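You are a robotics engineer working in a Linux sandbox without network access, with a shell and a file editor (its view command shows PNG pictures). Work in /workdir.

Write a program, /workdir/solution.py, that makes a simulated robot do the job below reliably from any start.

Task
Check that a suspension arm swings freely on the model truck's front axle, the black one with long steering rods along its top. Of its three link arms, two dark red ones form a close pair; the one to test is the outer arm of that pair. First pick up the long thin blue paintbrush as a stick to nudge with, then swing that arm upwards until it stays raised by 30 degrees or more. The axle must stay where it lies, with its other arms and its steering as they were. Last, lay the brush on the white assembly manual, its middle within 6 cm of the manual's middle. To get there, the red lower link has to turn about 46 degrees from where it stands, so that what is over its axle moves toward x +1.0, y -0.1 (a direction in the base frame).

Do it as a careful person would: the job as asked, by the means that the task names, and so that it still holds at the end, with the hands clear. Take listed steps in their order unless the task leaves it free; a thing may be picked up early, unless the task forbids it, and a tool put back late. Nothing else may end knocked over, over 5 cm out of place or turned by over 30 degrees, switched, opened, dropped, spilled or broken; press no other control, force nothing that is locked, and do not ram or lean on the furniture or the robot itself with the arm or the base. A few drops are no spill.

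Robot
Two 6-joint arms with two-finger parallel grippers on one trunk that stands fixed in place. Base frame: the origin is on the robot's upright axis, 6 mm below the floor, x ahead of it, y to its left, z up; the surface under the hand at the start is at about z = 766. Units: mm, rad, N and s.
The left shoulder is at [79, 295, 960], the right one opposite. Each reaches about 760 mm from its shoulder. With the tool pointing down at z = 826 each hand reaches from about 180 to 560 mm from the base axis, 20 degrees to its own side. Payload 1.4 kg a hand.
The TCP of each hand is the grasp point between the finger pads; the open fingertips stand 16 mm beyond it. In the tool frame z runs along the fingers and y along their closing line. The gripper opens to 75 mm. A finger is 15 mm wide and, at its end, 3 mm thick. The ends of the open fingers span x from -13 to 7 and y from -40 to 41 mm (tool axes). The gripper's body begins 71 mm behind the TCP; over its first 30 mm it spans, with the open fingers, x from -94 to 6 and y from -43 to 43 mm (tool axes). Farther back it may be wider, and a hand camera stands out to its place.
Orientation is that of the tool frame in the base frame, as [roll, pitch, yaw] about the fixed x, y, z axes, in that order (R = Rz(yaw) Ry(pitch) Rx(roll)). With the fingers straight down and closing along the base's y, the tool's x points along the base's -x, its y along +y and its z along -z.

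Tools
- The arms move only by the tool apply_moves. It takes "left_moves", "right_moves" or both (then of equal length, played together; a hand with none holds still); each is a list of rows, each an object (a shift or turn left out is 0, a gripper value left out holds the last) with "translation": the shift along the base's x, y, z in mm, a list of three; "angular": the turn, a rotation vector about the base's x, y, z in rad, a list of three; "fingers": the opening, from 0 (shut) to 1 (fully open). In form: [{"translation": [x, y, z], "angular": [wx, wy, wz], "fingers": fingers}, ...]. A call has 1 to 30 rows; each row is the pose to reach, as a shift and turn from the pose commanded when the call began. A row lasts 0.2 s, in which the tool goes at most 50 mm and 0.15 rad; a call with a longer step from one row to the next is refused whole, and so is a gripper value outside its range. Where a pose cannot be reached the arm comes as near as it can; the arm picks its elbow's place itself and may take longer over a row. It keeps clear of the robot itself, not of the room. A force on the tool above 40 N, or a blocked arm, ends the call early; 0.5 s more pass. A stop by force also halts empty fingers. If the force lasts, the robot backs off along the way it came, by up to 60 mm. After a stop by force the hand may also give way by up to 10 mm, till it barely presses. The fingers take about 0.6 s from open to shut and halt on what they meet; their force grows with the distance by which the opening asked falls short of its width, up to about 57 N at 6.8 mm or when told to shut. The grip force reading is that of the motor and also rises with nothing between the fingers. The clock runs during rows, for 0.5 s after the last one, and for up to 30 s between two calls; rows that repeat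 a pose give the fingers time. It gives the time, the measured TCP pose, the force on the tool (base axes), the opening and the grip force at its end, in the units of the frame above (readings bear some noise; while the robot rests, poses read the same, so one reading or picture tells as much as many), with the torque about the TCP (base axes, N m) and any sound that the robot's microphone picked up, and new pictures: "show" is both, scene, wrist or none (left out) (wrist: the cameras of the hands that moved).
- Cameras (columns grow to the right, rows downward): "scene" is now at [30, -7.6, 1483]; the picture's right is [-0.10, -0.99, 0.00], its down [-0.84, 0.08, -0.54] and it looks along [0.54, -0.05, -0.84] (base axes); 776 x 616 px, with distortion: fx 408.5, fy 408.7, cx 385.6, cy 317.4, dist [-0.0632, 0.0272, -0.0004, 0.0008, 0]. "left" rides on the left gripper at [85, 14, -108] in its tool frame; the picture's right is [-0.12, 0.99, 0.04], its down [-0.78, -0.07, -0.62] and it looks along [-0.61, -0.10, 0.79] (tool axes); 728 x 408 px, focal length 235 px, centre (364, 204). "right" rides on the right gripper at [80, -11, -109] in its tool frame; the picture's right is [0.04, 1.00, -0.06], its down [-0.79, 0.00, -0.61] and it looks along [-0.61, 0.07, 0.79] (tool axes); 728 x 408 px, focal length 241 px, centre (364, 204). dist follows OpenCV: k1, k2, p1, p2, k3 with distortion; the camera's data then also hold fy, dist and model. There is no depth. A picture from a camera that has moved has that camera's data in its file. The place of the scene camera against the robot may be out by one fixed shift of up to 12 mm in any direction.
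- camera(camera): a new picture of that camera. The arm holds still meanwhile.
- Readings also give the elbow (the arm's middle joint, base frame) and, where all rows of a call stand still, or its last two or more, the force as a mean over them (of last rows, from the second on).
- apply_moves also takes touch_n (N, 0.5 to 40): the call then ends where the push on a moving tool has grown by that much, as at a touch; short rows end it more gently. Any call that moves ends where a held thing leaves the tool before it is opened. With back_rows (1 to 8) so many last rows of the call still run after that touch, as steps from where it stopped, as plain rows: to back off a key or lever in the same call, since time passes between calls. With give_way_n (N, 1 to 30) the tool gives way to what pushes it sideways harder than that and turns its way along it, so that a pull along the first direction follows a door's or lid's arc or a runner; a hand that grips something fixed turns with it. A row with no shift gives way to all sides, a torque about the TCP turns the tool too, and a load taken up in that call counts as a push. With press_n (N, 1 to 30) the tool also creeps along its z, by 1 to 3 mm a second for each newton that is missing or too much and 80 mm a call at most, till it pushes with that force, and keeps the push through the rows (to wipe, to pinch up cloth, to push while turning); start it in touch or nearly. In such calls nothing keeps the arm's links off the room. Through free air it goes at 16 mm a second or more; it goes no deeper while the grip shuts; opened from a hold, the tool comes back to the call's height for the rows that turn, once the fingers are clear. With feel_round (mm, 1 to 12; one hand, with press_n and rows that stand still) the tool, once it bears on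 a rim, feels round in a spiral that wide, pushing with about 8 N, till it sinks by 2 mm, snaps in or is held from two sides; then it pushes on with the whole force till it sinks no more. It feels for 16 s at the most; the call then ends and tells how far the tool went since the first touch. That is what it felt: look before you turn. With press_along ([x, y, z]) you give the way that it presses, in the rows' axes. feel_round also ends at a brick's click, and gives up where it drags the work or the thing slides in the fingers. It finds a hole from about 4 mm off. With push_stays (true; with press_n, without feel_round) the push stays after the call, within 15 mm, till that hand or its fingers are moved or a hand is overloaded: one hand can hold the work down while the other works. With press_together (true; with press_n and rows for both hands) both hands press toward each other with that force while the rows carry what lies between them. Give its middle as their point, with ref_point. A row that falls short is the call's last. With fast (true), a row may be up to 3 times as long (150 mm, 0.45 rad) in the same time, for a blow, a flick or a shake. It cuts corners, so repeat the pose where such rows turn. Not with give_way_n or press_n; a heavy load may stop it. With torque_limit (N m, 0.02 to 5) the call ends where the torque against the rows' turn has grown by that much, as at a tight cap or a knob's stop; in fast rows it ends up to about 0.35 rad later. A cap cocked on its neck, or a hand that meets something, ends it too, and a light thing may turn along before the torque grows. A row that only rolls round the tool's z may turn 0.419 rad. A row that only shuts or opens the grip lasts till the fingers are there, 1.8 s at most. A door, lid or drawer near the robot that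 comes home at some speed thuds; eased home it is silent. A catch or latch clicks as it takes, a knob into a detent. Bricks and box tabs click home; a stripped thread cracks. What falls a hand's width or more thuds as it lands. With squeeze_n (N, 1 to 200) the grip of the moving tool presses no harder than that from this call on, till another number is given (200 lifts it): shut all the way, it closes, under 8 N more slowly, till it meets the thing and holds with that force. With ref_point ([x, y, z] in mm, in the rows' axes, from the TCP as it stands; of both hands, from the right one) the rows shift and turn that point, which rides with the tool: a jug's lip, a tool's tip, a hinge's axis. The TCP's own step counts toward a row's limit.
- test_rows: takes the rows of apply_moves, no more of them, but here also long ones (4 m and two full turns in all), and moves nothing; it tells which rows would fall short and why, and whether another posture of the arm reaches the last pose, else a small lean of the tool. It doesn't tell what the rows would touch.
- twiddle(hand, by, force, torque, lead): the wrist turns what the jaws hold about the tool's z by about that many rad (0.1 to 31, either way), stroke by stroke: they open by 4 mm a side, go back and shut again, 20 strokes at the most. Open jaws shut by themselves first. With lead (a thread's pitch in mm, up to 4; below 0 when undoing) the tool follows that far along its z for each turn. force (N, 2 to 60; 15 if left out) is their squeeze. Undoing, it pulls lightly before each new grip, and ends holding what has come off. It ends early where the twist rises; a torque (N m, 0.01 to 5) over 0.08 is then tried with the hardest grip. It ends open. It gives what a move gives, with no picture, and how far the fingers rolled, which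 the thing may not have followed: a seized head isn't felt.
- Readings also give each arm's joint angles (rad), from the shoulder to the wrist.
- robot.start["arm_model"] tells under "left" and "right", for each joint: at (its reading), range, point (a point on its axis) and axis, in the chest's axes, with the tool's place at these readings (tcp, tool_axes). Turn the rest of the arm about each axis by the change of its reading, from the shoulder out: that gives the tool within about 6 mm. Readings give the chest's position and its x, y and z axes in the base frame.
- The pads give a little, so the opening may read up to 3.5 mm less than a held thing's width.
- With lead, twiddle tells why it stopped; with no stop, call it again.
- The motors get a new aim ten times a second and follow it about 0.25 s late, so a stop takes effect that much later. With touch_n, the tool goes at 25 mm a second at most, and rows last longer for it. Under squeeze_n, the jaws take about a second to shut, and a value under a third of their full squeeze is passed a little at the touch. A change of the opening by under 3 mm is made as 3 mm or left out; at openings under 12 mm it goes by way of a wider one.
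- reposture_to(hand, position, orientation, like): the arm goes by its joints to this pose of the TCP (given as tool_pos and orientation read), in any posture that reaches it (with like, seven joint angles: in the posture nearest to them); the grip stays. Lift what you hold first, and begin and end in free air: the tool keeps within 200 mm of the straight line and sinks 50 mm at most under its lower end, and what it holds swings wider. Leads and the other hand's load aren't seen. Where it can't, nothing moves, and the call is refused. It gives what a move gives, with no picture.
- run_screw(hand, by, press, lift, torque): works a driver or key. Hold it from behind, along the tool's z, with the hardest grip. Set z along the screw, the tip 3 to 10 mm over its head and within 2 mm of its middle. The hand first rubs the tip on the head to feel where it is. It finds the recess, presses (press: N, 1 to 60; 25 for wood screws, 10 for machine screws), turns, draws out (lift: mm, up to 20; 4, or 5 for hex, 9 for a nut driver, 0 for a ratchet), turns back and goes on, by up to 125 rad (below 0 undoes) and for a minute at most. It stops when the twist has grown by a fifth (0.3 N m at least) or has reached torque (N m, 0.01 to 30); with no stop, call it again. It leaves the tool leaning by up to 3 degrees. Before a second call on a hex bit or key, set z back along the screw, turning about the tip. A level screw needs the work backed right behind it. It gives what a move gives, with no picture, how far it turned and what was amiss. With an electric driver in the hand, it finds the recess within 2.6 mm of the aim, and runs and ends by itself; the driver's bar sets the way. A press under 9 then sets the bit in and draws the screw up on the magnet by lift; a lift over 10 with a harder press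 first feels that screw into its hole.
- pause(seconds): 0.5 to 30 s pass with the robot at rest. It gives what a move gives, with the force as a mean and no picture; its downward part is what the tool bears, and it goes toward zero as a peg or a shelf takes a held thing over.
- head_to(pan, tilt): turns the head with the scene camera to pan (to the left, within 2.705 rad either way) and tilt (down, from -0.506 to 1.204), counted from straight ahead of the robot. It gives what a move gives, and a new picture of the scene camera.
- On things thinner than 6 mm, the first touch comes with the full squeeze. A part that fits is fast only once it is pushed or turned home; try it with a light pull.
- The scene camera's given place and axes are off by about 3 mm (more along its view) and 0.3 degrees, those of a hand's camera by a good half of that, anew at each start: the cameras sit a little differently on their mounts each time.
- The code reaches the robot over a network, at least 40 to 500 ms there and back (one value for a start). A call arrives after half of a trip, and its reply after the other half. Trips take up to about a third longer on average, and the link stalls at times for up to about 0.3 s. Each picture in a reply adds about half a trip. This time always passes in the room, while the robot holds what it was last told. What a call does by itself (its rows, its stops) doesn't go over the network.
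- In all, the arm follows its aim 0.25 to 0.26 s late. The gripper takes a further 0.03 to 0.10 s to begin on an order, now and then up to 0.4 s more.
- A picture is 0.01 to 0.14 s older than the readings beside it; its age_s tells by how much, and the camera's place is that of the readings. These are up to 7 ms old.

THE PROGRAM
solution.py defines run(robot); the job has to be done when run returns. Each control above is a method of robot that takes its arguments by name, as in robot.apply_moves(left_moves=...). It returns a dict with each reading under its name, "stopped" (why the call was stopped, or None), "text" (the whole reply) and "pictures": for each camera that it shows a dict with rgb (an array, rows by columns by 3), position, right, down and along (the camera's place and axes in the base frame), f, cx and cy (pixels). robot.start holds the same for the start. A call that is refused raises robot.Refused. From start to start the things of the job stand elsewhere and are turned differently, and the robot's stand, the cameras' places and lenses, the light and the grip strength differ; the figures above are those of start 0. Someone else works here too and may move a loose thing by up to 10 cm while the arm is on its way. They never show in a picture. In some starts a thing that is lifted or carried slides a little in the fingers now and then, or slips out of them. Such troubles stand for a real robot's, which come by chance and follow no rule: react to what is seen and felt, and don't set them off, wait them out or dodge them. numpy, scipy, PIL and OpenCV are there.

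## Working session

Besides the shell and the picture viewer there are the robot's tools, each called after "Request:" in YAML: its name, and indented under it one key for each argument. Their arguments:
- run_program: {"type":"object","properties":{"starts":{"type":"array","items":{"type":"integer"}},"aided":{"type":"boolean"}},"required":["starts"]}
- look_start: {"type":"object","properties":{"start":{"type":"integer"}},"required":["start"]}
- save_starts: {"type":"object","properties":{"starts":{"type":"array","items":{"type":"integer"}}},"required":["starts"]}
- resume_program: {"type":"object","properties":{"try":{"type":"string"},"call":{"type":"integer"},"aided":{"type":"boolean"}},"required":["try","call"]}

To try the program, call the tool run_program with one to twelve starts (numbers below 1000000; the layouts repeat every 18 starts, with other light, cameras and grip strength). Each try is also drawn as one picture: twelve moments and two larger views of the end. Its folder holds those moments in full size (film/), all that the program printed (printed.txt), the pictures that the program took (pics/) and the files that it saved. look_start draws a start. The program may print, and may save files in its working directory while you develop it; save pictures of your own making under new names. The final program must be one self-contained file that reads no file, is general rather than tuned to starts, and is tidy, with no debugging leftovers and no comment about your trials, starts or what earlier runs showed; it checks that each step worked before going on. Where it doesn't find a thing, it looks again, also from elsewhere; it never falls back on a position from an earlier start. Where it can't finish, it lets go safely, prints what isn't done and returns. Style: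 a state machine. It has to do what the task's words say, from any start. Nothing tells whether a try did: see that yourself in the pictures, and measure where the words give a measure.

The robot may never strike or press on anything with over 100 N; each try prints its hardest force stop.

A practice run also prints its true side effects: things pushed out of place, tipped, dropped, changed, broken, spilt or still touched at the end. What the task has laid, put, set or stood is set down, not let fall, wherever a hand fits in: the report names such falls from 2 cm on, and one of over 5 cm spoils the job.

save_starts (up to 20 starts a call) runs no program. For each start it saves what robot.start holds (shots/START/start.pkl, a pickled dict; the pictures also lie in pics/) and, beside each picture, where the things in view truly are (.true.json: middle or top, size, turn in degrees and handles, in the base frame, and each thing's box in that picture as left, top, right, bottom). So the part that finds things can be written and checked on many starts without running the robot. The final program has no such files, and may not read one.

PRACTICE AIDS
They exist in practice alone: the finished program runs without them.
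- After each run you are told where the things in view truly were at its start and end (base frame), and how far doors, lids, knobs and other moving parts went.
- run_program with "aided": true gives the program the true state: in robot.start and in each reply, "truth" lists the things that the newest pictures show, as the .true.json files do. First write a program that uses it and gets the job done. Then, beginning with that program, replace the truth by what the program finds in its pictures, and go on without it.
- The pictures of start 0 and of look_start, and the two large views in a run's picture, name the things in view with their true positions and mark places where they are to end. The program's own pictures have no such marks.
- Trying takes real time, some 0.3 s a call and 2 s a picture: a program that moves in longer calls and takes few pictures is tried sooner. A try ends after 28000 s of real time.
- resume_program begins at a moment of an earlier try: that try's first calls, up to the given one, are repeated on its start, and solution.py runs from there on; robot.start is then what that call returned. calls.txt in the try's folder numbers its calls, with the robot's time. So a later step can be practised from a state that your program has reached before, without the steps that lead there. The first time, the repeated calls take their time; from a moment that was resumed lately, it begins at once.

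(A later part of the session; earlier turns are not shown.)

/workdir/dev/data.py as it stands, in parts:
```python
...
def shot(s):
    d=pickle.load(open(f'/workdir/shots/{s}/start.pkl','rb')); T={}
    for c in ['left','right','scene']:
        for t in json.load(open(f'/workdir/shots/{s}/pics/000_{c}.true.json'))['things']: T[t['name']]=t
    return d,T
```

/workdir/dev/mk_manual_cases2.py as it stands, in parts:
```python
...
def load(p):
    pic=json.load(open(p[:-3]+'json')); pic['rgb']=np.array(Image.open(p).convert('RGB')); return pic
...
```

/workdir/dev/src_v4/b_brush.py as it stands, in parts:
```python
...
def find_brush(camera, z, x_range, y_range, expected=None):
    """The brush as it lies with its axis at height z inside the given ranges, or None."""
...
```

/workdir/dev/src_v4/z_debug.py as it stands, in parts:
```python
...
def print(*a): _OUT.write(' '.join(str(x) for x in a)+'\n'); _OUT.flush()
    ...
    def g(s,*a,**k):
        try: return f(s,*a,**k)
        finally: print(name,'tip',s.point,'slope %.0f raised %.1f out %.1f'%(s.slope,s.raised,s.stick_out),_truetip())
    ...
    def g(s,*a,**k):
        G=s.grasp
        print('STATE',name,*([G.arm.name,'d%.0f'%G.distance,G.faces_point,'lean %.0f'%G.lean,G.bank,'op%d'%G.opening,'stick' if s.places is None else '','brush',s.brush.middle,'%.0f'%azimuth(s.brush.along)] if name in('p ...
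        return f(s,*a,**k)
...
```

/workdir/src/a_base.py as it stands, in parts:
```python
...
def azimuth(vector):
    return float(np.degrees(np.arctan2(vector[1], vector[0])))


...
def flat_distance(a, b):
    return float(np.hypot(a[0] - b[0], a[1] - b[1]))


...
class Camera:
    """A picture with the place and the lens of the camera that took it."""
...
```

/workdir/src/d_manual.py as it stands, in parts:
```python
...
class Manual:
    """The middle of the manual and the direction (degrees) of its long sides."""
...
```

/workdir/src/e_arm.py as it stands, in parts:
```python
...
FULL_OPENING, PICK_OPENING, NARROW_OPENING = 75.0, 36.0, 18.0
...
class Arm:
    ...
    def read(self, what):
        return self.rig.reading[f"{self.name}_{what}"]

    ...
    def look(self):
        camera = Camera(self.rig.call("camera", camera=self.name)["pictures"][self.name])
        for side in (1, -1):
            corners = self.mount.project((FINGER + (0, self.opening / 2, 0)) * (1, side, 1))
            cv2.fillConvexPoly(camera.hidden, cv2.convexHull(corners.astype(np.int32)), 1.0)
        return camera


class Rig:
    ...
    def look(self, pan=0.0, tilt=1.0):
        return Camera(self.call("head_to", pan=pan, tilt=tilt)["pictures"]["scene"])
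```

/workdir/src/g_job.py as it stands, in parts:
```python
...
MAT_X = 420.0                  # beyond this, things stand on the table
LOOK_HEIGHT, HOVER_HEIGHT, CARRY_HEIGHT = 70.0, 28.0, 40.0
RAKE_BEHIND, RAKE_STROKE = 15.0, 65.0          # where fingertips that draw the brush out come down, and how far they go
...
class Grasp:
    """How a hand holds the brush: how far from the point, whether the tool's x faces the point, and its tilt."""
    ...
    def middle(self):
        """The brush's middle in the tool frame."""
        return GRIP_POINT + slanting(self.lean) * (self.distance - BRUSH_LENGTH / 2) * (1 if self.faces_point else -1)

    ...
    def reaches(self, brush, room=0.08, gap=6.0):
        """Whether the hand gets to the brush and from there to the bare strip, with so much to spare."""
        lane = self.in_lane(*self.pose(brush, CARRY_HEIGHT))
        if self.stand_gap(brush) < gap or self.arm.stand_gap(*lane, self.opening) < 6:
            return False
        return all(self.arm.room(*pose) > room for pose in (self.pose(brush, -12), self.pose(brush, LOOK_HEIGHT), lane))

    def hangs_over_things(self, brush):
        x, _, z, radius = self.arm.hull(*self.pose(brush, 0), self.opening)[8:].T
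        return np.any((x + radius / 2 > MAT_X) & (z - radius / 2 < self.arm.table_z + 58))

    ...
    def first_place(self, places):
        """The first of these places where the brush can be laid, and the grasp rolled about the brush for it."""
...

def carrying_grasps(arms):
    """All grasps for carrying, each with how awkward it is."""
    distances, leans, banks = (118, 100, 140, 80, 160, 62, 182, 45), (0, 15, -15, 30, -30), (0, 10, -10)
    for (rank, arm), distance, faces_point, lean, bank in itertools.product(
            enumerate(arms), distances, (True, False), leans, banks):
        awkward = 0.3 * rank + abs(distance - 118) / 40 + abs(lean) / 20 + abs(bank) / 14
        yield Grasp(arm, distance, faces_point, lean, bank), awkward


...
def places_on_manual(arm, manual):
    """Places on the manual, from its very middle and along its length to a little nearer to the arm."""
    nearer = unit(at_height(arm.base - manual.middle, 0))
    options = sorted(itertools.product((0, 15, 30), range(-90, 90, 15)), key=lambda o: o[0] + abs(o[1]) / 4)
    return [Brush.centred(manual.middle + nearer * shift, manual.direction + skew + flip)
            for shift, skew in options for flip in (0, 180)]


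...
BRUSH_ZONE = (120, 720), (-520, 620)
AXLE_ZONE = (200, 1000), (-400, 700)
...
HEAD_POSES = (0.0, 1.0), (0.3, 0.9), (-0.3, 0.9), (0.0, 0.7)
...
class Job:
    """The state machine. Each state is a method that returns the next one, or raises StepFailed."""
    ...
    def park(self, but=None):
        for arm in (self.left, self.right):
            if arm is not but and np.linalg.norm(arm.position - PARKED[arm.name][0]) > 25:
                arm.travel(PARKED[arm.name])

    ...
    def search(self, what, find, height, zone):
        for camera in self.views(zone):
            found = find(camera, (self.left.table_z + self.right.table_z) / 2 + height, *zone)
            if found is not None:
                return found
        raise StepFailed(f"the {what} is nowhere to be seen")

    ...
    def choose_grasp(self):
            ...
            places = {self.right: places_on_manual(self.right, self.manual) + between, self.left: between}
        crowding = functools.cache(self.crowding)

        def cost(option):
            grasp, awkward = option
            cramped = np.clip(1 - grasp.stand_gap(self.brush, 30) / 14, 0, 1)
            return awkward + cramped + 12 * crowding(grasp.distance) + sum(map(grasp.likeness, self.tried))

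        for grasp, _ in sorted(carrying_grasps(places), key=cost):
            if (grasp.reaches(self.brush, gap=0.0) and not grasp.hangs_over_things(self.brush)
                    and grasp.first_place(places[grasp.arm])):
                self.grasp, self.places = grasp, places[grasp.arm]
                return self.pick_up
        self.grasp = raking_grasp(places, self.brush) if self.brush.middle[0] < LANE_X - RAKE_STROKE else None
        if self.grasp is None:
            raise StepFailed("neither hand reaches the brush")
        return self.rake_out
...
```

View /workdir/runs/049_start1044/pics/023_scene.png

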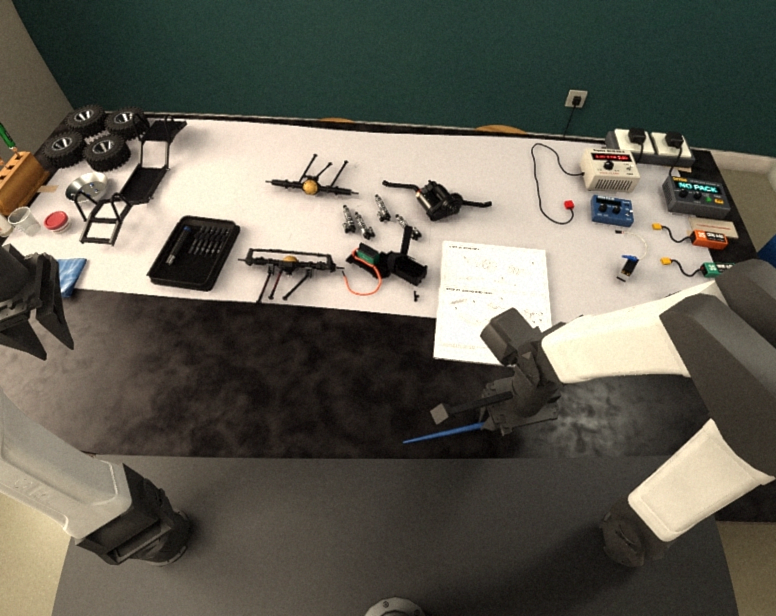

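```bash
cd /workdir; cat src/z_debug.py dev/mk.sh dev/final.sh dev/y_few.py; cat > dev/t_far.py <<'E'
import pickle,sys,time,types,collections,numpy as np
sys.path.insert(0,'/workdir/dev')
from data import shot
for f in ('a_base','b_brush','c_axle','d_manual','e_arm','f_nudge','g_job'): exec(open(f'/workdir/src/{f}.py').read())
import json
from PIL import Image
st,T=shot(1050); j=Job(types.SimpleNamespace(start=st))
for n in ('122_scene','127_right','130_scene'):
    p=f'runs/050_start1050/pics/{n}.png'; pic=json.load(open(p[:-3]+'json')); pic['rgb']=np.array(Image.open(p).convert('RGB'))
    b=find_brush(Camera(pic),768,*BRUSH_ZONE); print(n,b and (b.middle.round(),round(azimuth(b.along))))
    if not b: continue
    for bank in (0,10,20,30):
        G=[Grasp(j.right,d,fp,lean,s*bank) for d in (118, 100, 140, 80, 160, 62, 182, 45) for fp in (True,False) for lean in (0,15,-15,30,-30) for s in {1,-1 if bank else 1}]
        R=[g for g in G if g.reaches(b,gap=0.0)]; H=[g for g in R if not g.hangs_over_things(b)]
        m=Manual(np.array([580,-112,768.]),94); P=[g for g in H if g.first_place(places_on_manual(j.right,m))]
        print('  bank',bank,'reach',len(R),'not hanging',len(H),'placeable',len(P),[(g.distance,g.faces_point,g.lean,g.bank) for g in P[:8]])
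E
python dev/t_far.py
```

```text
# ---- development hooks
import pickle as _pk
np.set_printoptions(precision=1,suppress=True,linewidth=200)
_LOG=[]; TRUTH={}; _OUT=open('out.txt','w')
def print(*a): _OUT.write(' '.join(str(x) for x in a)+'\n'); _OUT.flush()
def _note(control,args,rep):
    _LOG.append((control,args,rep))
    for t in rep.get('truth') or []: TRUTH[t['name']]=t
_call=Rig.call; _init=Rig.__init__; _move=Arm.move
def _c(s,control,**a):
    r=_call(s,control,**a); _note(control,a,r)
    if 'out of reach' in r['text']: print('   TEXT',[l for l in r['text'].split('\n') if 'reach' in l])
    if r.get('pictures'): print('   #%d pic'%(len(_LOG)-1),*r['pictures'])
    return r
def _i(s,robot):
    for n in ('left','right'):
        if n not in robot.start['pictures']: robot.start['pictures'][n]=robot.camera(camera=n)['pictures'][n]
    _note('start',{},robot.start); _init(s,robot)
def _tr():
    B=TRUTH.get('grease brush'); L=TRUTH.get('red lower link')
    return '' if not B else 'B %s yaw %s z %s L %s %s %s'%(B['centre'],B['yaw'],B['foot_top_z'],L['now'],L['pivot'],L['axis'][0])
def _m(s,*w,**k):
    try: _move(s,*w,**k)
    finally: print('   #%d'%(len(_LOG)-1),s.name[0],'t',s.rig.reading['t'],'at',s.position,'err',s.position-w[-1][0],np.degrees(turn_vector(s.axes@w[-1][1].T)),'F',s.read('contact_force'),'w',s.read('grip_width'),s.read('grip_force'),_tr())
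Rig.call=_c; Rig.__init__=_i; Arm.move=_m
_run=run
def run(robot):
    try: _run(robot)
    finally: _pk.dump(_LOG,open('log.pkl','wb'))
def _truetip():
    B=TRUTH.get('grease brush'); K=TRUTH.get('red lower link')
    if not B: return ''
    true=Axle(np.array(K['pivot'])-HINGE,turn(-UP*np.arcsin(K['axis'][0])))
    sl=np.arcsin((B['foot_top_z'][1]-B['foot_top_z'][0]-3)/225)
    return 'TRUE tip %s slope %.0f raised %.1f'%(true.local(B['centre']-112.5*(heading(B['yaw'])*np.cos(sl)+UP*np.sin(sl))),np.degrees(sl),K['now']+.8)
def _wrap(name):
    f=getattr(Nudge,name)
    def g(s,*a,**k):
        try: return f(s,*a,**k)
        finally: print(name,'tip',s.point,'slope %.0f raised %.1f out %.1f'%(s.slope,s.raised,s.stick_out),_truetip())
    setattr(Nudge,name,g)
if 'Nudge' in globals(): _wrap('observe'); _wrap('survey')

def _state(name):
    f=getattr(Job,name)
    @functools.wraps(f)
    def g(s,*a,**k):
        G=s.grasp
        print('STATE',name,*([G.arm.name,'d%.0f'%G.distance,G.faces_point,'lean %.0f'%G.lean,G.bank,'op%d'%G.opening,'stick' if s.places is None else '','brush',s.brush.middle,'%.0f'%azimuth(s.brush.along)] if name in('pick_up','rake_out') else []))
        return f(s,*a,**k)
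    setattr(Job,name,g)
for _n in 'look_round rake_out pick_up raise_link put_down check_link recover give_up'.split(): _state(_n)
cd /workdir; cat src/a_base.py src/b_brush.py $(ls src/c_*.py src/d_*.py 2>/dev/null) src/e_arm.py "$@" src/z_debug.py > solution.py
cd /workdir; cat src/a_base.py src/b_brush.py src/c_axle.py src/d_manual.py src/e_arm.py src/f_nudge.py src/g_job.py | python -c "
import sys,re
s=sys.stdin.read()
s=re.sub(r'\n+(# -{20,})',r'\n\n\n\1',s)
open('solution.py','w').write(s.rstrip()+'\n')"
python - <<'PY'
import ast,re,collections
s=open('/workdir/solution.py').read(); t=ast.parse(s)
W=collections.Counter(re.findall(r'[A-Za-z_]\w*',s))
names=set()
for n in ast.walk(t):
    if isinstance(n,(ast.FunctionDef,ast.ClassDef)): names.add(n.name)
    elif isinstance(n,ast.Name) and isinstance(n.ctx,ast.Store): names.add(n.id)
    elif isinstance(n,ast.Attribute) and isinstance(n.ctx,ast.Store): names.add(n.attr)
    elif isinstance(n,ast.alias): names.add(n.asname or n.name)
    elif isinstance(n,ast.arg): names.add(n.arg)
print('used once:',[n for n in names if W[n]<2])
for f in ast.walk(t):
    if isinstance(f,ast.FunctionDef):
        st={n.id for n in ast.walk(f) if isinstance(n,ast.Name) and isinstance(n.ctx,ast.Store)}|{a.arg for a in f.args.args}
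        ld={n.id for n in ast.walk(f) if isinstance(n,ast.Name) and isinstance(n.ctx,ast.Load)}
        u=st-ld-{'_','self','cls'}
        if u: print('unused in',f.name,u)
print('lines',s.count('\n'),'long',[i+1 for i,l in enumerate(s.split('\n')) if len(l)>120])
print([l for l in s.split('\n') if re.search(r'truth|open\(|pickle|trial|debug|earlier',l)])
PY

MOST_FAILURES=3
122_scene (array([ 634., -201.,  768.]), -55)
  bank 0 reach 0 not hanging 0 placeable 0 []
  bank 10 reach 8 not hanging 2 placeable 2 [(118, True, -30, 10), (45, True, -15, 10)]
  bank 20 reach 20 not hanging 6 placeable 6 [(118, True, -15, 20), (100, True, -15, 20), (140, True, -15, 20), (80, True, -15, 20), (62, True, -15, 20), (45, True, -15, 20)]
  bank 30 reach 25 not hanging 7 placeable 7 [(118, True, -15, 30), (100, True, -15, 30), (140, True, -15, 30), (80, True, -15, 30), (160, True, -15, 30), (62, True, -15, 30), (182, True, -15, 30)]
127_right (array([ 640., -210.,  768.]), -60)
  bank 0 reach 0 not hanging 0 placeable 0 []
  bank 10 reach 4 not hanging 0 placeable 0 []
  bank 20 reach 25 not hanging 6 placeable 6 [(118, True, -15, 20), (100, True, -15, 20), (140, True, -15, 20), (80, True, -15, 20), (62, True, -15, 20), (45, True, -15, 20)]
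  bank 30 reach 31 not hanging 7 placeable 7 [(118, True, -15, 30), (100, True, -15, 30), (140, True, -15, 30), (80, True, -15, 30), (160, True, -15, 30), (62, True, -15, 30), (182, True, -15, 30)]
130_scene (array([ 634., -201.,  768.]), -55)
  bank 0 reach 0 not hanging 0 placeable 0 []
  bank 10 reach 8 not hanging 2 placeable 2 [(118, True, -30, 10), (45, True, -15, 10)]
  bank 20 reach 20 not hanging 6 placeable 6 [(118, True, -15, 20), (100, True, -15, 20), (140, True, -15, 20), (80, True, -15, 20), (62, True, -15, 20), (45, True, -15, 20)]
  bank 30 reach 25 not hanging 7 placeable 7 [(118, True, -15, 30), (100, True, -15, 30), (140, True, -15, 30), (80, True, -15, 30), (160, True, -15, 30), (62, True, -15, 30), (182, True, -15, 30)]
```

```bash
cd /workdir; python - <<'E'
import sys
sys.path.insert(0,'dev'); from ed import sub
sub('g_job.py',('''def carrying_grasps(arms):
    """All grasps for carrying, each with how awkward it is."""
    distances, leans, banks = (118, 100, 140, 80, 160, 62, 182, 45), (0, 15, -15, 30, -30), (0, 10, -10)
''','''def carrying_grasps(arms, brush):
    """All grasps for carrying, each with how awkward it is. Far out, the hand may bank more to reach farther."""
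    distances, leans = (118, 100, 140, 80, 160, 62, 182, 45), (0, 15, -15, 30, -30)
    banks = (0, 10, -10) if brush.middle[0] < MAT_X else (0, 10, -10, 20, -20)
'''),('abs(lean) / 20 + abs(bank) / 14','abs(lean) / 20 + bank ** 2 / 140'),
('carrying_grasps(places)','carrying_grasps(places, self.brush)'))
E
cat > dev/y_raised.py <<'E'

MOST_FAILURES=4
def run(robot):
    j=Job(robot); j.raised=44.0; j.check_link=lambda: print('LAID',flat_distance(j.brush.middle,j.manual.middle))
    j.park(); j.scene=j.rig.look(*HEAD_POSES[0]); j.axle=j.search("axle", functools.partial(find_axle, raised=44.0), 0.0, AXLE_ZONE)
    j.run()
E
bash dev/mk.sh src/f_nudge.py src/g_job.py dev/y_raised.py
```

```text
(no output)
```

Request:
resume_program:
  try: "050_start1050"
  call: 98
  aided: true

```text
start 1050: the program ran to its end; ended at 380 s after 99 calls; force stops 0; side effects: none; picture: runs/052_start1050/film.png
truly, at the start (base frame, mm): grease brush middle [351.0, 73.0, 760.0], turned 26.0 degrees; red lower link middle [446.0, 369.0, 764.0], turned to -0.8 degrees (shut 0.0, open 53.0); assembly manual middle [582.0, -114.0, 758.0], turned -175.0 degrees; red upper link middle [453.0, 345.0, 773.0], turned to -0.6 degrees (shut 0.0, open 55.0); front lower link middle [459.0, 309.0, 770.0], turned to -0.6 degrees (shut 0.0, open 45.0); steering wheel middle [489.0, -591.0, 903.0], turned to -0.0 degrees (shut 0.0, open 35.0); receiver box middle [555.0, -470.0, 782.0], turned -44.0 degrees; drag link middle [525.0, 316.0, 805.0], turned to 0.4 degrees (shut 0.0, open -70.0); tie rod middle [526.0, 335.0, 800.0], turned to -0.0 degrees (shut 0.0, open 33.0); front axle middle [514.0, 335.0, 774.0], turned 97.0 degrees; right steering knuckle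 middle [509.0, 421.0, 777.0], turned to 0.0 degrees (shut 0.0, open 32.0); radio transmitter middle [536.0, -610.0, 863.0], turned -144.0 degrees; left steering knuckle middle [529.0, 250.0, 777.0], turned to 0.0 degrees (shut 0.0, open 32.0); servo horn middle [649.0, -295.0, 798.0], turned to 25.0 degrees (shut 0.0, open 90.0); servo lead middle [497.0, 176.0, 760.0]; spare servo middle [640.0, -292.0, 775.0], turned -59.0 degrees
truly, at the end (base frame, mm): grease brush middle [548.0, -141.0, 766.0], turned 55.0 degrees; red lower link middle [463.0, 371.0, 800.0], turned to 45.3 degrees (shut 0.0, open 53.0); assembly manual middle [582.0, -114.0, 758.0], turned -175.0 degrees; steering wheel middle [489.0, -591.0, 903.0], turned to -0.0 degrees (shut 0.0, open 35.0); red upper link middle [453.0, 345.0, 773.0], turned to -1.0 degrees (shut 0.0, open 55.0); right front stub shaft middle [507.0, 437.0, 773.0], turned to 0.0 degrees (shut 0.0, open 360.0); right steering knuckle middle [509.0, 421.0, 777.0], turned to 0.1 degrees (shut 0.0, open 32.0); radio transmitter middle [536.0, -610.0, 863.0], turned -144.0 degrees; front lower link middle [459.0, 308.0, 770.0], turned to -1.0 degrees (shut 0.0, open 45.0); tool case middle [497.0, 602.0, 765.0], turned -94.0 degrees; tool case lid middle [496.0, 600.0, 761.0], turned to 0.2 degrees (shut 0.0, open 100.0); hex bit middle [521.0, 549.0, 769.0], turned 86.0 degrees; hex bit middle [521.0, 560.0, 769.0], turned 86.0 degrees; tie rod middle [526.0, 335.0, 800.0], turned to -0.1 degrees (shut 0.0, open 33.0); hex bit middle [520.0, 572.0, 769.0], turned 86.0 degrees; drag link middle [525.0, 316.0, 805.0], turned to 0.7 degrees (shut 0.0, open -70.0)
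truly, parts that move: red lower link turns from 0 (shut) to 53 (open) degrees: -0.8 at the start, -0.8 to 45.3 on the way, 45.3 at the end; red upper link turns from 0 (shut) to 55 (open) degrees: -0.6 at the start, -1 to -0.6 on the way, -1 at the end; front lower link turns from 0 (shut) to 45 (open) degrees: -0.6 at the start, -1 to -0.6 on the way, -1 at the end; steering wheel turns from 0 (shut) to 35 (open) degrees: -0 at the start, -0 to -0 on the way, -0 at the end; drag link turns from 0 (shut) to -70 (open) degrees: 0.4 at the start, 0.4 to 0.7 on the way, 0.7 at the end; tie rod turns from 0 (shut) to 33 (open) degrees: -0 at the start, -0.1 to -0 on the way, -0.1 at the end; right steering knuckle turns from 0 (shut) to 32 (open) degrees: 0 at the start, 0 to 0.1 on the way, 0.1 at the end; left steering knuckle turns from 0 (shut) to 32 (open) degrees: 0 at the start, 0 to 0.1 on the way, 0.1 at the end
```

```bash
cd /workdir; cut -c1-190 runs/052_start1050/out.txt | sed 's/ L .*//' 
```

```text
   #1 pic scene
STATE look_round
   #2 pic scene
STATE pick_up right d118 True lean -30 10 op36  brush [ 633.4 -200.8  768.7] -55
   #4 r t 213.5 at [ 621.2 -193.7  844.9] err [-7.3  1.3 -6.2] [ 0.   1.2 -0.5] F [5.3, 1.7, -0.7] w 35.6 0.1 B [627.0, -204.0, 766.0] yaw -57.0 z [759.0, 773.0]
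   #5 pic right
STATE pick_up right d118 True lean -15 20 op36  brush [ 641.3 -211.6  768.7] -60
   #7 r t 221.3 at [ 637.7 -208.   852.9] err [ 1.7 -0.2  2.7] [-0.1 -0.6 -0.4] F [2.9, 1.1, 0.7] w 35.6 0.0 B [627.0, -204.0, 766.0] yaw -57.0 z [759.0, 773.0]
   #8 pic right
   #9 r t 223.4 at [ 636.1 -208.   816.1] err [1.5 0.6 7.9] [ 0.2 -0.8  0.1] F [-1.7, -0.7, 2.5] w 35.6 0.0 B [627.0, -204.0, 766.0] yaw -57.0 z [759.0, 773.0]
   #10 pic right
   #11 r t 226.3 at [ 639.9 -207.7  786.8] err [ 6.4  1.6 18.6] [ 0.3 -1.7 -0.1] F [-1.5, 0.0, 5.8] w 35.6 0.1 B [630.0, -204.0, 767.0] yaw -57.0 z [761.0, 773.0]
   #12 pic right
   #13 r t 228.1 at [ 634.1 -208.3  809.3] err [-5.8 -0.6 -5.5] [0.1 1.  0.1] F [0.6, 0.4, -1.5] w 35.6 0.1 B [627.0, -206.0, 766.0] yaw -55.0 z [760.0, 773.0]
   #14 r t 229.3 at [ 630.9 -209.7  805.8] err [-1.4  0.2 -2.4] [-0.1  0.2  0.1] F [-7.4, -1.0, 1.3] w 35.6 0.0 B [627.0, -206.0, 766.0] yaw -55.0 z [760.0, 773.0]
   #15 pic right
   #16 r t 231.9 at [ 639.8 -208.8  786.4] err [ 5.9  0.4 18.2] [ 0.3 -1.6 -0.3] F [-6.2, -1.0, 6.5] w 35.6 0.0 B [627.0, -209.0, 766.0] yaw -57.0 z [757.0, 774.0]
   #17 pic right
   #18 r t 233.9 at [ 633.8 -210.2  810.4] err [-6.  -1.4 -4. ] [ 0.1  1.  -0. ] F [-1.3, 0.3, -2.9] w 35.6 0.0 B [628.0, -208.0, 766.0] yaw -54.0 z [758.0, 773.0]
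   #19 r t 235.1 at [ 631.1 -212.4  808.4] err [-1.6  0.2  0.2] [ 0.   0.4 -0.1] F [-3.3, -0.3, 0.3] w 35.6 0.0 B [628.0, -208.0, 766.0] yaw -54.0 z [758.0, 773.0]
   #20 pic right
   #21 r t 237.8 at [ 641.4 -211.5  787.4] err [ 6.3  0.8 19.2] [ 0.3 -1.6 -0.3] F [-2.6, -0.1, 4.8] w 35.6 0.0 B [629.0, -212.0, 766.0] yaw -58.0 z [756.0, 775.0]
   #22 pic right
   #23 r t 240.1 at [ 639.3 -211.7  812.4] err [-2.1 -0.2 -3. ] [0.1 0.5 0. ] F [0.2, 0.5, -2.1] w 35.6 0.0 B [626.0, -212.0, 765.0] yaw -54.0 z [755.0, 775.0]
   #24 r t 241.3 at [ 637.5 -215.5  814.5] err [ 4.3 -1.2  6.3] [-0.2 -1.  -0.1] F [7.1, 1.6, -0.2] w 35.6 0.1 B [626.0, -212.0, 765.0] yaw -54.0 z [755.0, 775.0]
   #25 pic right
   #26 r t 244.3 at [ 639.4 -214.2  786.5] err [ 6.   1.5 18.3] [ 0.6 -1.6 -0.3] F [1.0, -0.6, 5.6] w 35.6 0.1 B [628.0, -215.0, 766.0] yaw -57.0 z [760.0, 772.0]
   #27 pic right
   #28 r t 246.4 at [ 634.8 -214.7  809.1] err [-4.6 -0.5 -5.4] [0.  0.9 0.1] F [0.5, 0.4, -2.0] w 35.6 0.1 B [629.0, -214.0, 765.0] yaw -57.0 z [757.0, 774.0]
   #29 r t 247.6 at [ 632.5 -217.4  808.5] err [0.3 1.2 0.3] [ 0.  -0.1 -0. ] F [4.0, 1.8, -1.6] w 35.6 0.1 B [629.0, -214.0, 765.0] yaw -57.0 z [757.0, 774.0]
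   #30 pic right
   #31 r t 250.4 at [ 640.4 -218.7  786.5] err [ 4.4  1.  18.3] [ 0.1 -1.4  0.1] F [-4.2, -0.4, 5.7] w 35.6 0.0 B [628.0, -218.0, 767.0] yaw -60.0 z [760.0, 773.0]
   #32 pic right
   #33 r t 252.4 at [ 636.5 -219.4  808.8] err [-3.9 -0.7 -5.7] [0.1 0.9 0. ] F [-0.9, 0.0, -2.5] w 35.6 0.0 B [627.0, -218.0, 766.0] yaw -56.0 z [760.0, 773.0]
   #34 r t 253.7 at [ 631.5 -222.5  809. ] err [-1.4 -1.2  0.8] [0.  0.2 0.1] F [9.4, 0.7, -1.1] w 35.6 0.1 B [627.0, -218.0, 766.0] yaw -56.0 z [760.0, 773.0]
   #35 pic right
   #36 r t 256.5 at [ 641.2 -220.9  786.8] err [ 7.1  0.7 18.6] [ 0.4 -1.9 -0.2] F [0.7, 0.4, 4.4] w 35.6 0.1 B [628.0, -221.0, 766.0] yaw -55.0 z [760.0, 773.0]
pick_up: the fingers do not come to stand beside the brush
STATE recover
   #37 r t 258.1 at [ 639.  -221.6  814.9] err [-2.2 -0.7 -4.1] [0.1 0.4 0. ] F [-1.5, 1.6, -2.3] w 35.6 0.1 B [627.0, -221.0, 766.0] yaw -55.0 z [759.0, 773.0]
STATE look_round
   #38 r t 262.9 at [ 272.6 -474.1  984.1] err [ 2.6 -4.1  4.1] [-0.6 -0.7 -0.3] F [3.9, -1.9, 1.6] w 35.6 0.1 B [627.0, -221.0, 766.0] yaw -55.0 z [759.0, 773.0]
   #39 pic scene
STATE pick_up right d118 True lean -30 10 op36  brush [ 634.7 -216.1  768.7] -56
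   #41 r t 274.9 at [ 623.1 -211.2  842.1] err [-6.7 -0.8 -9. ] [-0.3  1.6 -0. ] F [9.0, 2.4, -0.7] w 35.6 0.1 B [627.0, -221.0, 766.0] yaw -55.0 z [759.0, 773.0]
   #42 pic right
   #43 r t 276.8 at [ 633.  -219.7  806.3] err [-5.9  2.2 -2.8] [-0.   1.   0.4] F [-11.0, -2.0, -0.2] w 35.6 0.1 B [627.0, -221.0, 766.0] yaw -55.0 z [759.0, 773.0]
   #44 pic right
   #45 r t 279.5 at [ 641.7 -223.4  784.2] err [ 3.8  1.6 15.1] [-0.  -1.1  0. ] F [3.6, 1.8, 5.4] w 35.6 0.5 B [635.0, -221.0, 766.0] yaw -56.0 z [758.0, 774.0]
   #46 pic right
STATE pick_up right d100 True lean -15 20 op36  brush [ 649.7 -233.   768.5] -60
   #48 r t 287.9 at [ 636.3 -212.7  851.4] err [0.7 0.8 1.2] [ 0.1 -0.1 -0.2] F [3.0, 1.2, 2.4] w 35.6 0.1 B [629.0, -222.0, 766.0] yaw -55.0 z [759.0, 773.0]
   #49 pic right
   #50 r t 290.1 at [ 630.3 -215.3  808.8] err [-0.3  1.1  0.6] [ 0.1 -0.2 -0.1] F [0.9, 0.2, 1.8] w 35.6 0.1 B [629.0, -222.0, 766.0] yaw -55.0 z [759.0, 773.0]
   #51 pic right
   #52 r t 292.8 at [ 636.4 -215.7  786.7] err [ 6.7  1.2 18.5] [ 0.3 -1.7  0.2] F [-0.8, 0.4, 5.2] w 35.6 0.0 B [630.0, -225.0, 765.0] yaw -59.0 z [757.0, 774.0]
   #53 pic right
   #54 r t 294.9 at [ 636.5 -216.3  813.8] err [ 0.1 -0.6 -0.9] [ 0.2  0.2 -0.1] F [8.7, 1.8, -1.4] w 35.6 0.1 B [628.0, -226.0, 765.0] yaw -58.0 z [753.0, 776.0]
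   #55 r t 296.1 at [ 632.7 -218.4  811.8] err [ 4.1 -1.   3.6] [ 0.1 -0.9 -0.3] F [2.7, -0.5, -1.7] w 35.6 0.1 B [628.0, -226.0, 765.0] yaw -58.0 z [753.0, 776.0]
   #56 pic right
   #57 r t 299.0 at [ 635.4 -215.6  786.8] err [ 6.6  1.8 18.6] [ 0.1 -1.7  0.1] F [-0.1, -1.1, 5.3] w 35.6 0.2 B [634.0, -225.0, 766.0] yaw -57.0 z [759.0, 773.0]
   #58 pic right
   #59 r t 300.7 at [ 638.2 -215.5  787.8] err [2.8 0.1 9. ] [ 0.1 -0.8  0. ] F [0.6, 0.3, 4.1] w 35.6 0.1 B [637.0, -224.0, 766.0] yaw -57.0 z [758.0, 773.0]
pick_up: the fingers have not caught the brush
STATE recover
   #62 r t 306.3 at [ 637.9 -214.1  818.1] err [-1.5  0.8 -1.1] [0.1 0.2 0.1] F [-0.9, -0.9, -3.0] w 18.0 0.0 B [648.0, -218.0, 766.0] yaw -63.0 z [760.0, 773.0]
STATE look_round
   #63 r t 311.2 at [ 271.7 -475.6  985.5] err [ 1.7 -5.6  5.5] [-0.7 -0.8 -0. ] F [3.3, -1.4, 1.5] w 18.0 0.0 B [648.0, -218.0, 766.0] yaw -63.0 z [760.0, 773.0]
   #64 pic scene
STATE pick_up right d100 True lean -15 20 op36  brush [ 654.6 -214.2  768.8] -64
   #66 r t 326.1 at [ 634.4 -193.7  840. ] err [ -7.2   0.3 -10.4] [-0.2  1.8  0.2] F [7.3, 0.6, -0.9] w 36.1 0.0 B [648.0, -218.0, 766.0] yaw -63.0 z [760.0, 773.0]
   #67 pic right
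   #68 r t 328.0 at [ 645.3 -200.1  811.6] err [-1.8  3.9  3.2] [ 0.2 -0.2  0.5] F [-1.5, 0.5, 1.8] w 36.1 0.1 B [648.0, -218.0, 766.0] yaw -63.0 z [760.0, 773.0]
   #69 pic right
   #70 r t 330.7 at [ 649.8 -203.8  786.8] err [ 3.8  2.3 18.4] [ 0.1 -1.1 -0.1] F [-5.6, -0.6, 5.7] w 36.1 0.1 B [645.0, -222.0, 765.0] yaw -68.0 z [757.0, 774.0]
   #71 pic right
   #72 r t 332.8 at [ 650.4 -203.8  815.6] err [0.6 0.  0.8] [ 0.  -0.3 -0. ] F [-1.8, 0.2, -1.9] w 36.1 0.0 B [642.0, -223.0, 765.0] yaw -70.0 z [755.0, 775.0]
   #73 r t 334.2 at [ 651.2 -230.4  809.9] err [ 2.5 -1.4  1.5] [-0.3 -0.6 -0.3] F [-6.4, 0.0, 0.9] w 36.1 0.0 B [642.0, -223.0, 765.0] yaw -70.0 z [755.0, 775.0]
   #74 pic right
   #75 r t 336.9 at [ 654.6 -227.5  787.2] err [ 5.9  1.5 18.8] [ 0.2 -1.6  0.2] F [-1.8, -1.0, 5.1] w 36.1 0.0 B [641.0, -225.0, 766.0] yaw -68.0 z [759.0, 773.0]
   #76 pic right
   #77 r t 338.9 at [ 653.2 -228.   813.5] err [-1.4 -0.5 -1.7] [ 0.1  0.3 -0.2] F [0.1, -0.8, -1.9] w 36.1 0.1 B [639.0, -225.0, 765.0] yaw -68.0 z [754.0, 776.0]
   #78 r t 340.1 at [ 647.2 -229.8  813.9] err [0.1 2.8 5.5] [ 0.5 -0.5 -0. ] F [6.9, 1.8, -0.8] w 36.1 0.0 B [639.0, -225.0, 765.0] yaw -68.0 z [754.0, 776.0]
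   #79 pic right
   #80 r t 343.0 at [ 652.4 -232.5  787.5] err [ 6.2  0.4 19.1] [ 0.2 -1.6 -0.1] F [1.1, 1.4, 5.6] w 36.1 0.0 B [639.0, -228.0, 767.0] yaw -67.0 z [758.0, 776.0]
   #81 pic right
   #82 r t 344.9 at [ 647.1 -234.2  805.1] err [ -5.3  -1.7 -10.4] [-0.1  1.4 -0.1] F [-1.1, 0.9, -1.9] w 36.1 0.0 B [637.0, -228.0, 766.0] yaw -66.0 z [759.0, 773.0]
   #83 r t 346.1 at [ 646.7 -239.8  806.4] err [ 1.5 -0.9 -2. ] [-0.1 -0.1 -0.3] F [3.8, 0.2, -1.6] w 36.1 0.0 B [637.0, -228.0, 766.0] yaw -66.0 z [759.0, 773.0]
   #84 pic right
   #85 r t 348.8 at [ 651.1 -238.6  786.7] err [ 5.4  0.1 18.3] [ 0.1 -1.5  0.1] F [-1.5, 0.1, 5.3] w 36.1 0.0 B [642.0, -229.0, 768.0] yaw -69.0 z [750.0, 786.0]
   #86 pic right
   #87 r t 350.5 at [ 652.8 -238.3  787.6] err [1.7 0.3 8.9] [-0.  -0.4  0. ] F [1.4, 0.8, 3.6] w 36.1 0.0 B [643.0, -229.0, 768.0] yaw -69.0 z [750.0, 787.0]
   #89 r t 354.1 at [ 650.3 -239.   819.7] err [-0.6 -0.3 -3.5] [0.2 0.  0. ] F [4.6, 1.1, -1.7] w 7.3 51.3 B [647.0, -227.0, 801.0] yaw -66.0 z [794.0, 808.0]
STATE put_down
   #91 r t 366.1 at [ 551.7 -129.7  818.2] err [-1.4 -0.8 -3.1] [-0.1 -0.3  0. ] F [-9.5, -2.7, 0.1] w 7.3 51.4 B [548.0, -140.0, 801.0] yaw 55.0 z [789.0, 812.0]
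   #92 r t 368.5 at [ 552.2 -129.   782.3] err [-0.9 -0.1  9. ] [-0.1 -0.2  0. ] F [2.9, 1.5, 4.9] w 7.3 51.4 B [548.0, -140.0, 766.0] yaw 55.0 z [758.0, 773.0]
   #93 r t 369.7 at [ 552.3 -129.2  783.1] err [ 0.1 -0.2 -0.2] [ 0.1 -0.1 -0. ] F [7.4, 2.0, 3.1] w 7.3 50.8 B [548.0, -140.0, 766.0] yaw 55.0 z [758.0, 773.0]
   #95 r t 373.4 at [ 546.1 -131.7  840.5] err [-3.6 -1.9 -1.6] [-0.1  0.6  0. ] F [-1.5, -0.6, -1.7] w 24.2 0.1 B [548.0, -141.0, 766.0] yaw 55.0 z [759.0, 773.0]
STATE look_round
   #96 r t 378.2 at [ 270.9 -473.3  983.8] err [ 0.9 -3.3  3.8] [0.2 0.2 0.1] F [2.9, -1.7, 0.9] w 24.2 0.1 B [548.0, -141.0, 766.0] yaw 55.0 z [759.0, 773.0]
   #97 pic scene
LAID 37.056592219350236
```

View /workdir/runs/052_start1050/film.png

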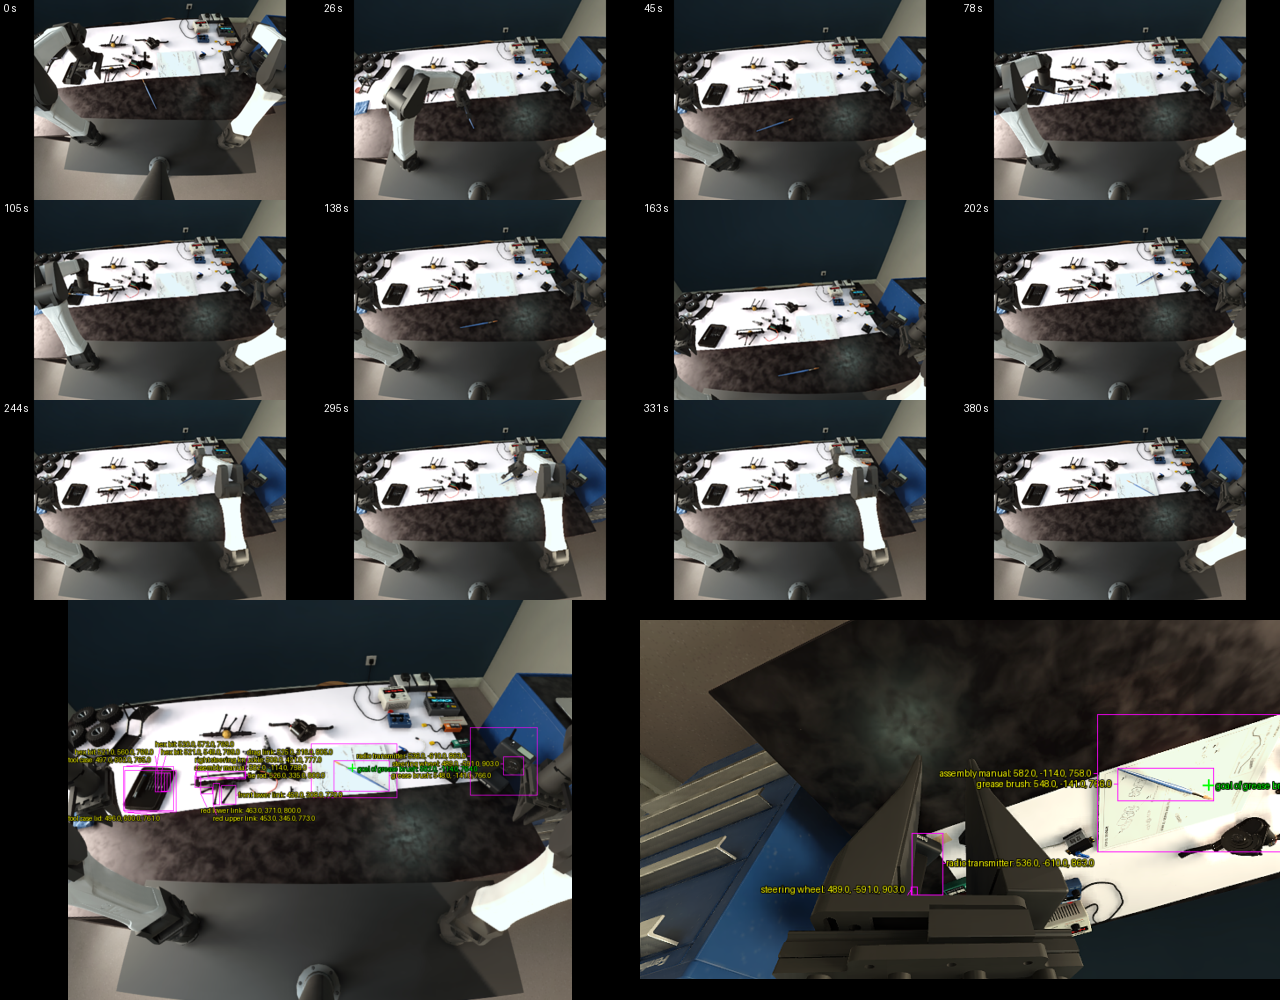

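```bash
cd /workdir; python - <<'E'
import sys
sys.path.insert(0,'dev'); from ed import sub
sub('g_job.py',('''    """All grasps for carrying, each with how awkward it is. Far out, the hand may bank more to reach farther."""
''','''    """All grasps for carrying, each with how awkward it is.

    Far out, the hand may bank more to reach farther, and it opens wider because the soft arm slides as it lands.
    """
'''),('''    banks = (0, 10, -10) if brush.middle[0] < MAT_X else (0, 10, -10, 20, -20)
''','''    banks, opening = ((0, 10, -10), PICK_OPENING) if brush.middle[0] < FAR_X else ((0, 10, -10, 20, -20), 50.0)
'''),('yield Grasp(arm, distance, faces_point, lean, bank), awkward','yield Grasp(arm, distance, faces_point, lean, bank, opening), awkward'),
('''LOOK_HEIGHT, HOVER_HEIGHT, CARRY_HEIGHT =''','''FAR_X = 520.0                  # beyond this, the arms are nearly stretched out
LOOK_HEIGHT, HOVER_HEIGHT, CARRY_HEIGHT ='''))
E
bash dev/mk.sh src/f_nudge.py src/g_job.py dev/y_raised.py
```

```text
(no output)
```

Request:
resume_program:
  try: "050_start1050"
  call: 98
  aided: true

```text
start 1050: the program ran to its end; ended at 329 s after 58 calls; force stops 0; side effects: spare servo tipped; spare servo was pushed out of place; picture: runs/053_start1050/film.png
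truly, at the start (base frame, mm): grease brush middle [351.0, 73.0, 760.0], turned 26.0 degrees; red lower link middle [446.0, 369.0, 764.0], turned to -0.8 degrees (shut 0.0, open 53.0); assembly manual middle [582.0, -114.0, 758.0], turned -175.0 degrees; red upper link middle [453.0, 345.0, 773.0], turned to -0.6 degrees (shut 0.0, open 55.0); front lower link middle [459.0, 309.0, 770.0], turned to -0.6 degrees (shut 0.0, open 45.0); steering wheel middle [489.0, -591.0, 903.0], turned to -0.0 degrees (shut 0.0, open 35.0); receiver box middle [555.0, -470.0, 782.0], turned -44.0 degrees; drag link middle [525.0, 316.0, 805.0], turned to 0.4 degrees (shut 0.0, open -70.0); tie rod middle [526.0, 335.0, 800.0], turned to -0.0 degrees (shut 0.0, open 33.0); front axle middle [514.0, 335.0, 774.0], turned 97.0 degrees; right steering knuckle middle [509.0, 421.0, 777.0], turned to 0.0 degrees (shut 0.0, open 32.0); radio transmitter middle [536.0, -610.0, 863.0], turned -144.0 degrees; left steering knuckle middle [529.0, 250.0, 777.0], turned to 0.0 degrees (shut 0.0, open 32.0); servo horn middle [649.0, -295.0, 798.0], turned to 25.0 degrees (shut 0.0, open 90.0); servo lead middle [497.0, 176.0, 760.0]; spare servo middle [640.0, -292.0, 775.0], turned -59.0 degrees
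truly, at the end (base frame, mm): grease brush middle [580.0, -118.0, 766.0], turned 83.0 degrees; red lower link middle [463.0, 371.0, 800.0], turned to 45.3 degrees (shut 0.0, open 53.0); assembly manual middle [579.0, -115.0, 758.0], turned -175.0 degrees; steering wheel middle [489.0, -591.0, 903.0], turned to -0.0 degrees (shut 0.0, open 35.0); red upper link middle [453.0, 345.0, 773.0], turned to -1.0 degrees (shut 0.0, open 55.0); right front stub shaft middle [507.0, 437.0, 773.0], turned to 0.0 degrees (shut 0.0, open 360.0); right steering knuckle middle [509.0, 421.0, 777.0], turned to 0.1 degrees (shut 0.0, open 32.0); radio transmitter middle [536.0, -610.0, 863.0], turned -144.0 degrees; front lower link middle [459.0, 308.0, 770.0], turned to -1.0 degrees (shut 0.0, open 45.0); tool case middle [497.0, 602.0, 765.0], turned -94.0 degrees; tool case lid middle [496.0, 600.0, 761.0], turned to 0.2 degrees (shut 0.0, open 100.0); hex bit middle [521.0, 549.0, 769.0], turned 86.0 degrees; hex bit middle [521.0, 560.0, 769.0], turned 86.0 degrees; tie rod middle [526.0, 335.0, 800.0], turned to -0.1 degrees (shut 0.0, open 33.0); hex bit middle [520.0, 572.0, 769.0], turned 86.0 degrees; drag link middle [525.0, 316.0, 805.0], turned to 0.7 degrees (shut 0.0, open -70.0)
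truly, parts that move: red lower link turns from 0 (shut) to 53 (open) degrees: -0.8 at the start, -0.8 to 45.3 on the way, 45.3 at the end; red upper link turns from 0 (shut) to 55 (open) degrees: -0.6 at the start, -1 to -0.6 on the way, -1 at the end; front lower link turns from 0 (shut) to 45 (open) degrees: -0.6 at the start, -1 to -0.6 on the way, -1 at the end; steering wheel turns from 0 (shut) to 35 (open) degrees: -0 at the start, -0 to -0 on the way, -0 at the end; drag link turns from 0 (shut) to -70 (open) degrees: 0.4 at the start, 0.4 to 0.7 on the way, 0.7 at the end; tie rod turns from 0 (shut) to 33 (open) degrees: -0 at the start, -0.1 to -0 on the way, -0.1 at the end; right steering knuckle turns from 0 (shut) to 32 (open) degrees: 0 at the start, 0 to 0.1 on the way, 0.1 at the end; left steering knuckle turns from 0 (shut) to 32 (open) degrees: 0 at the start, 0 to 0 on the way, 0 at the end
```

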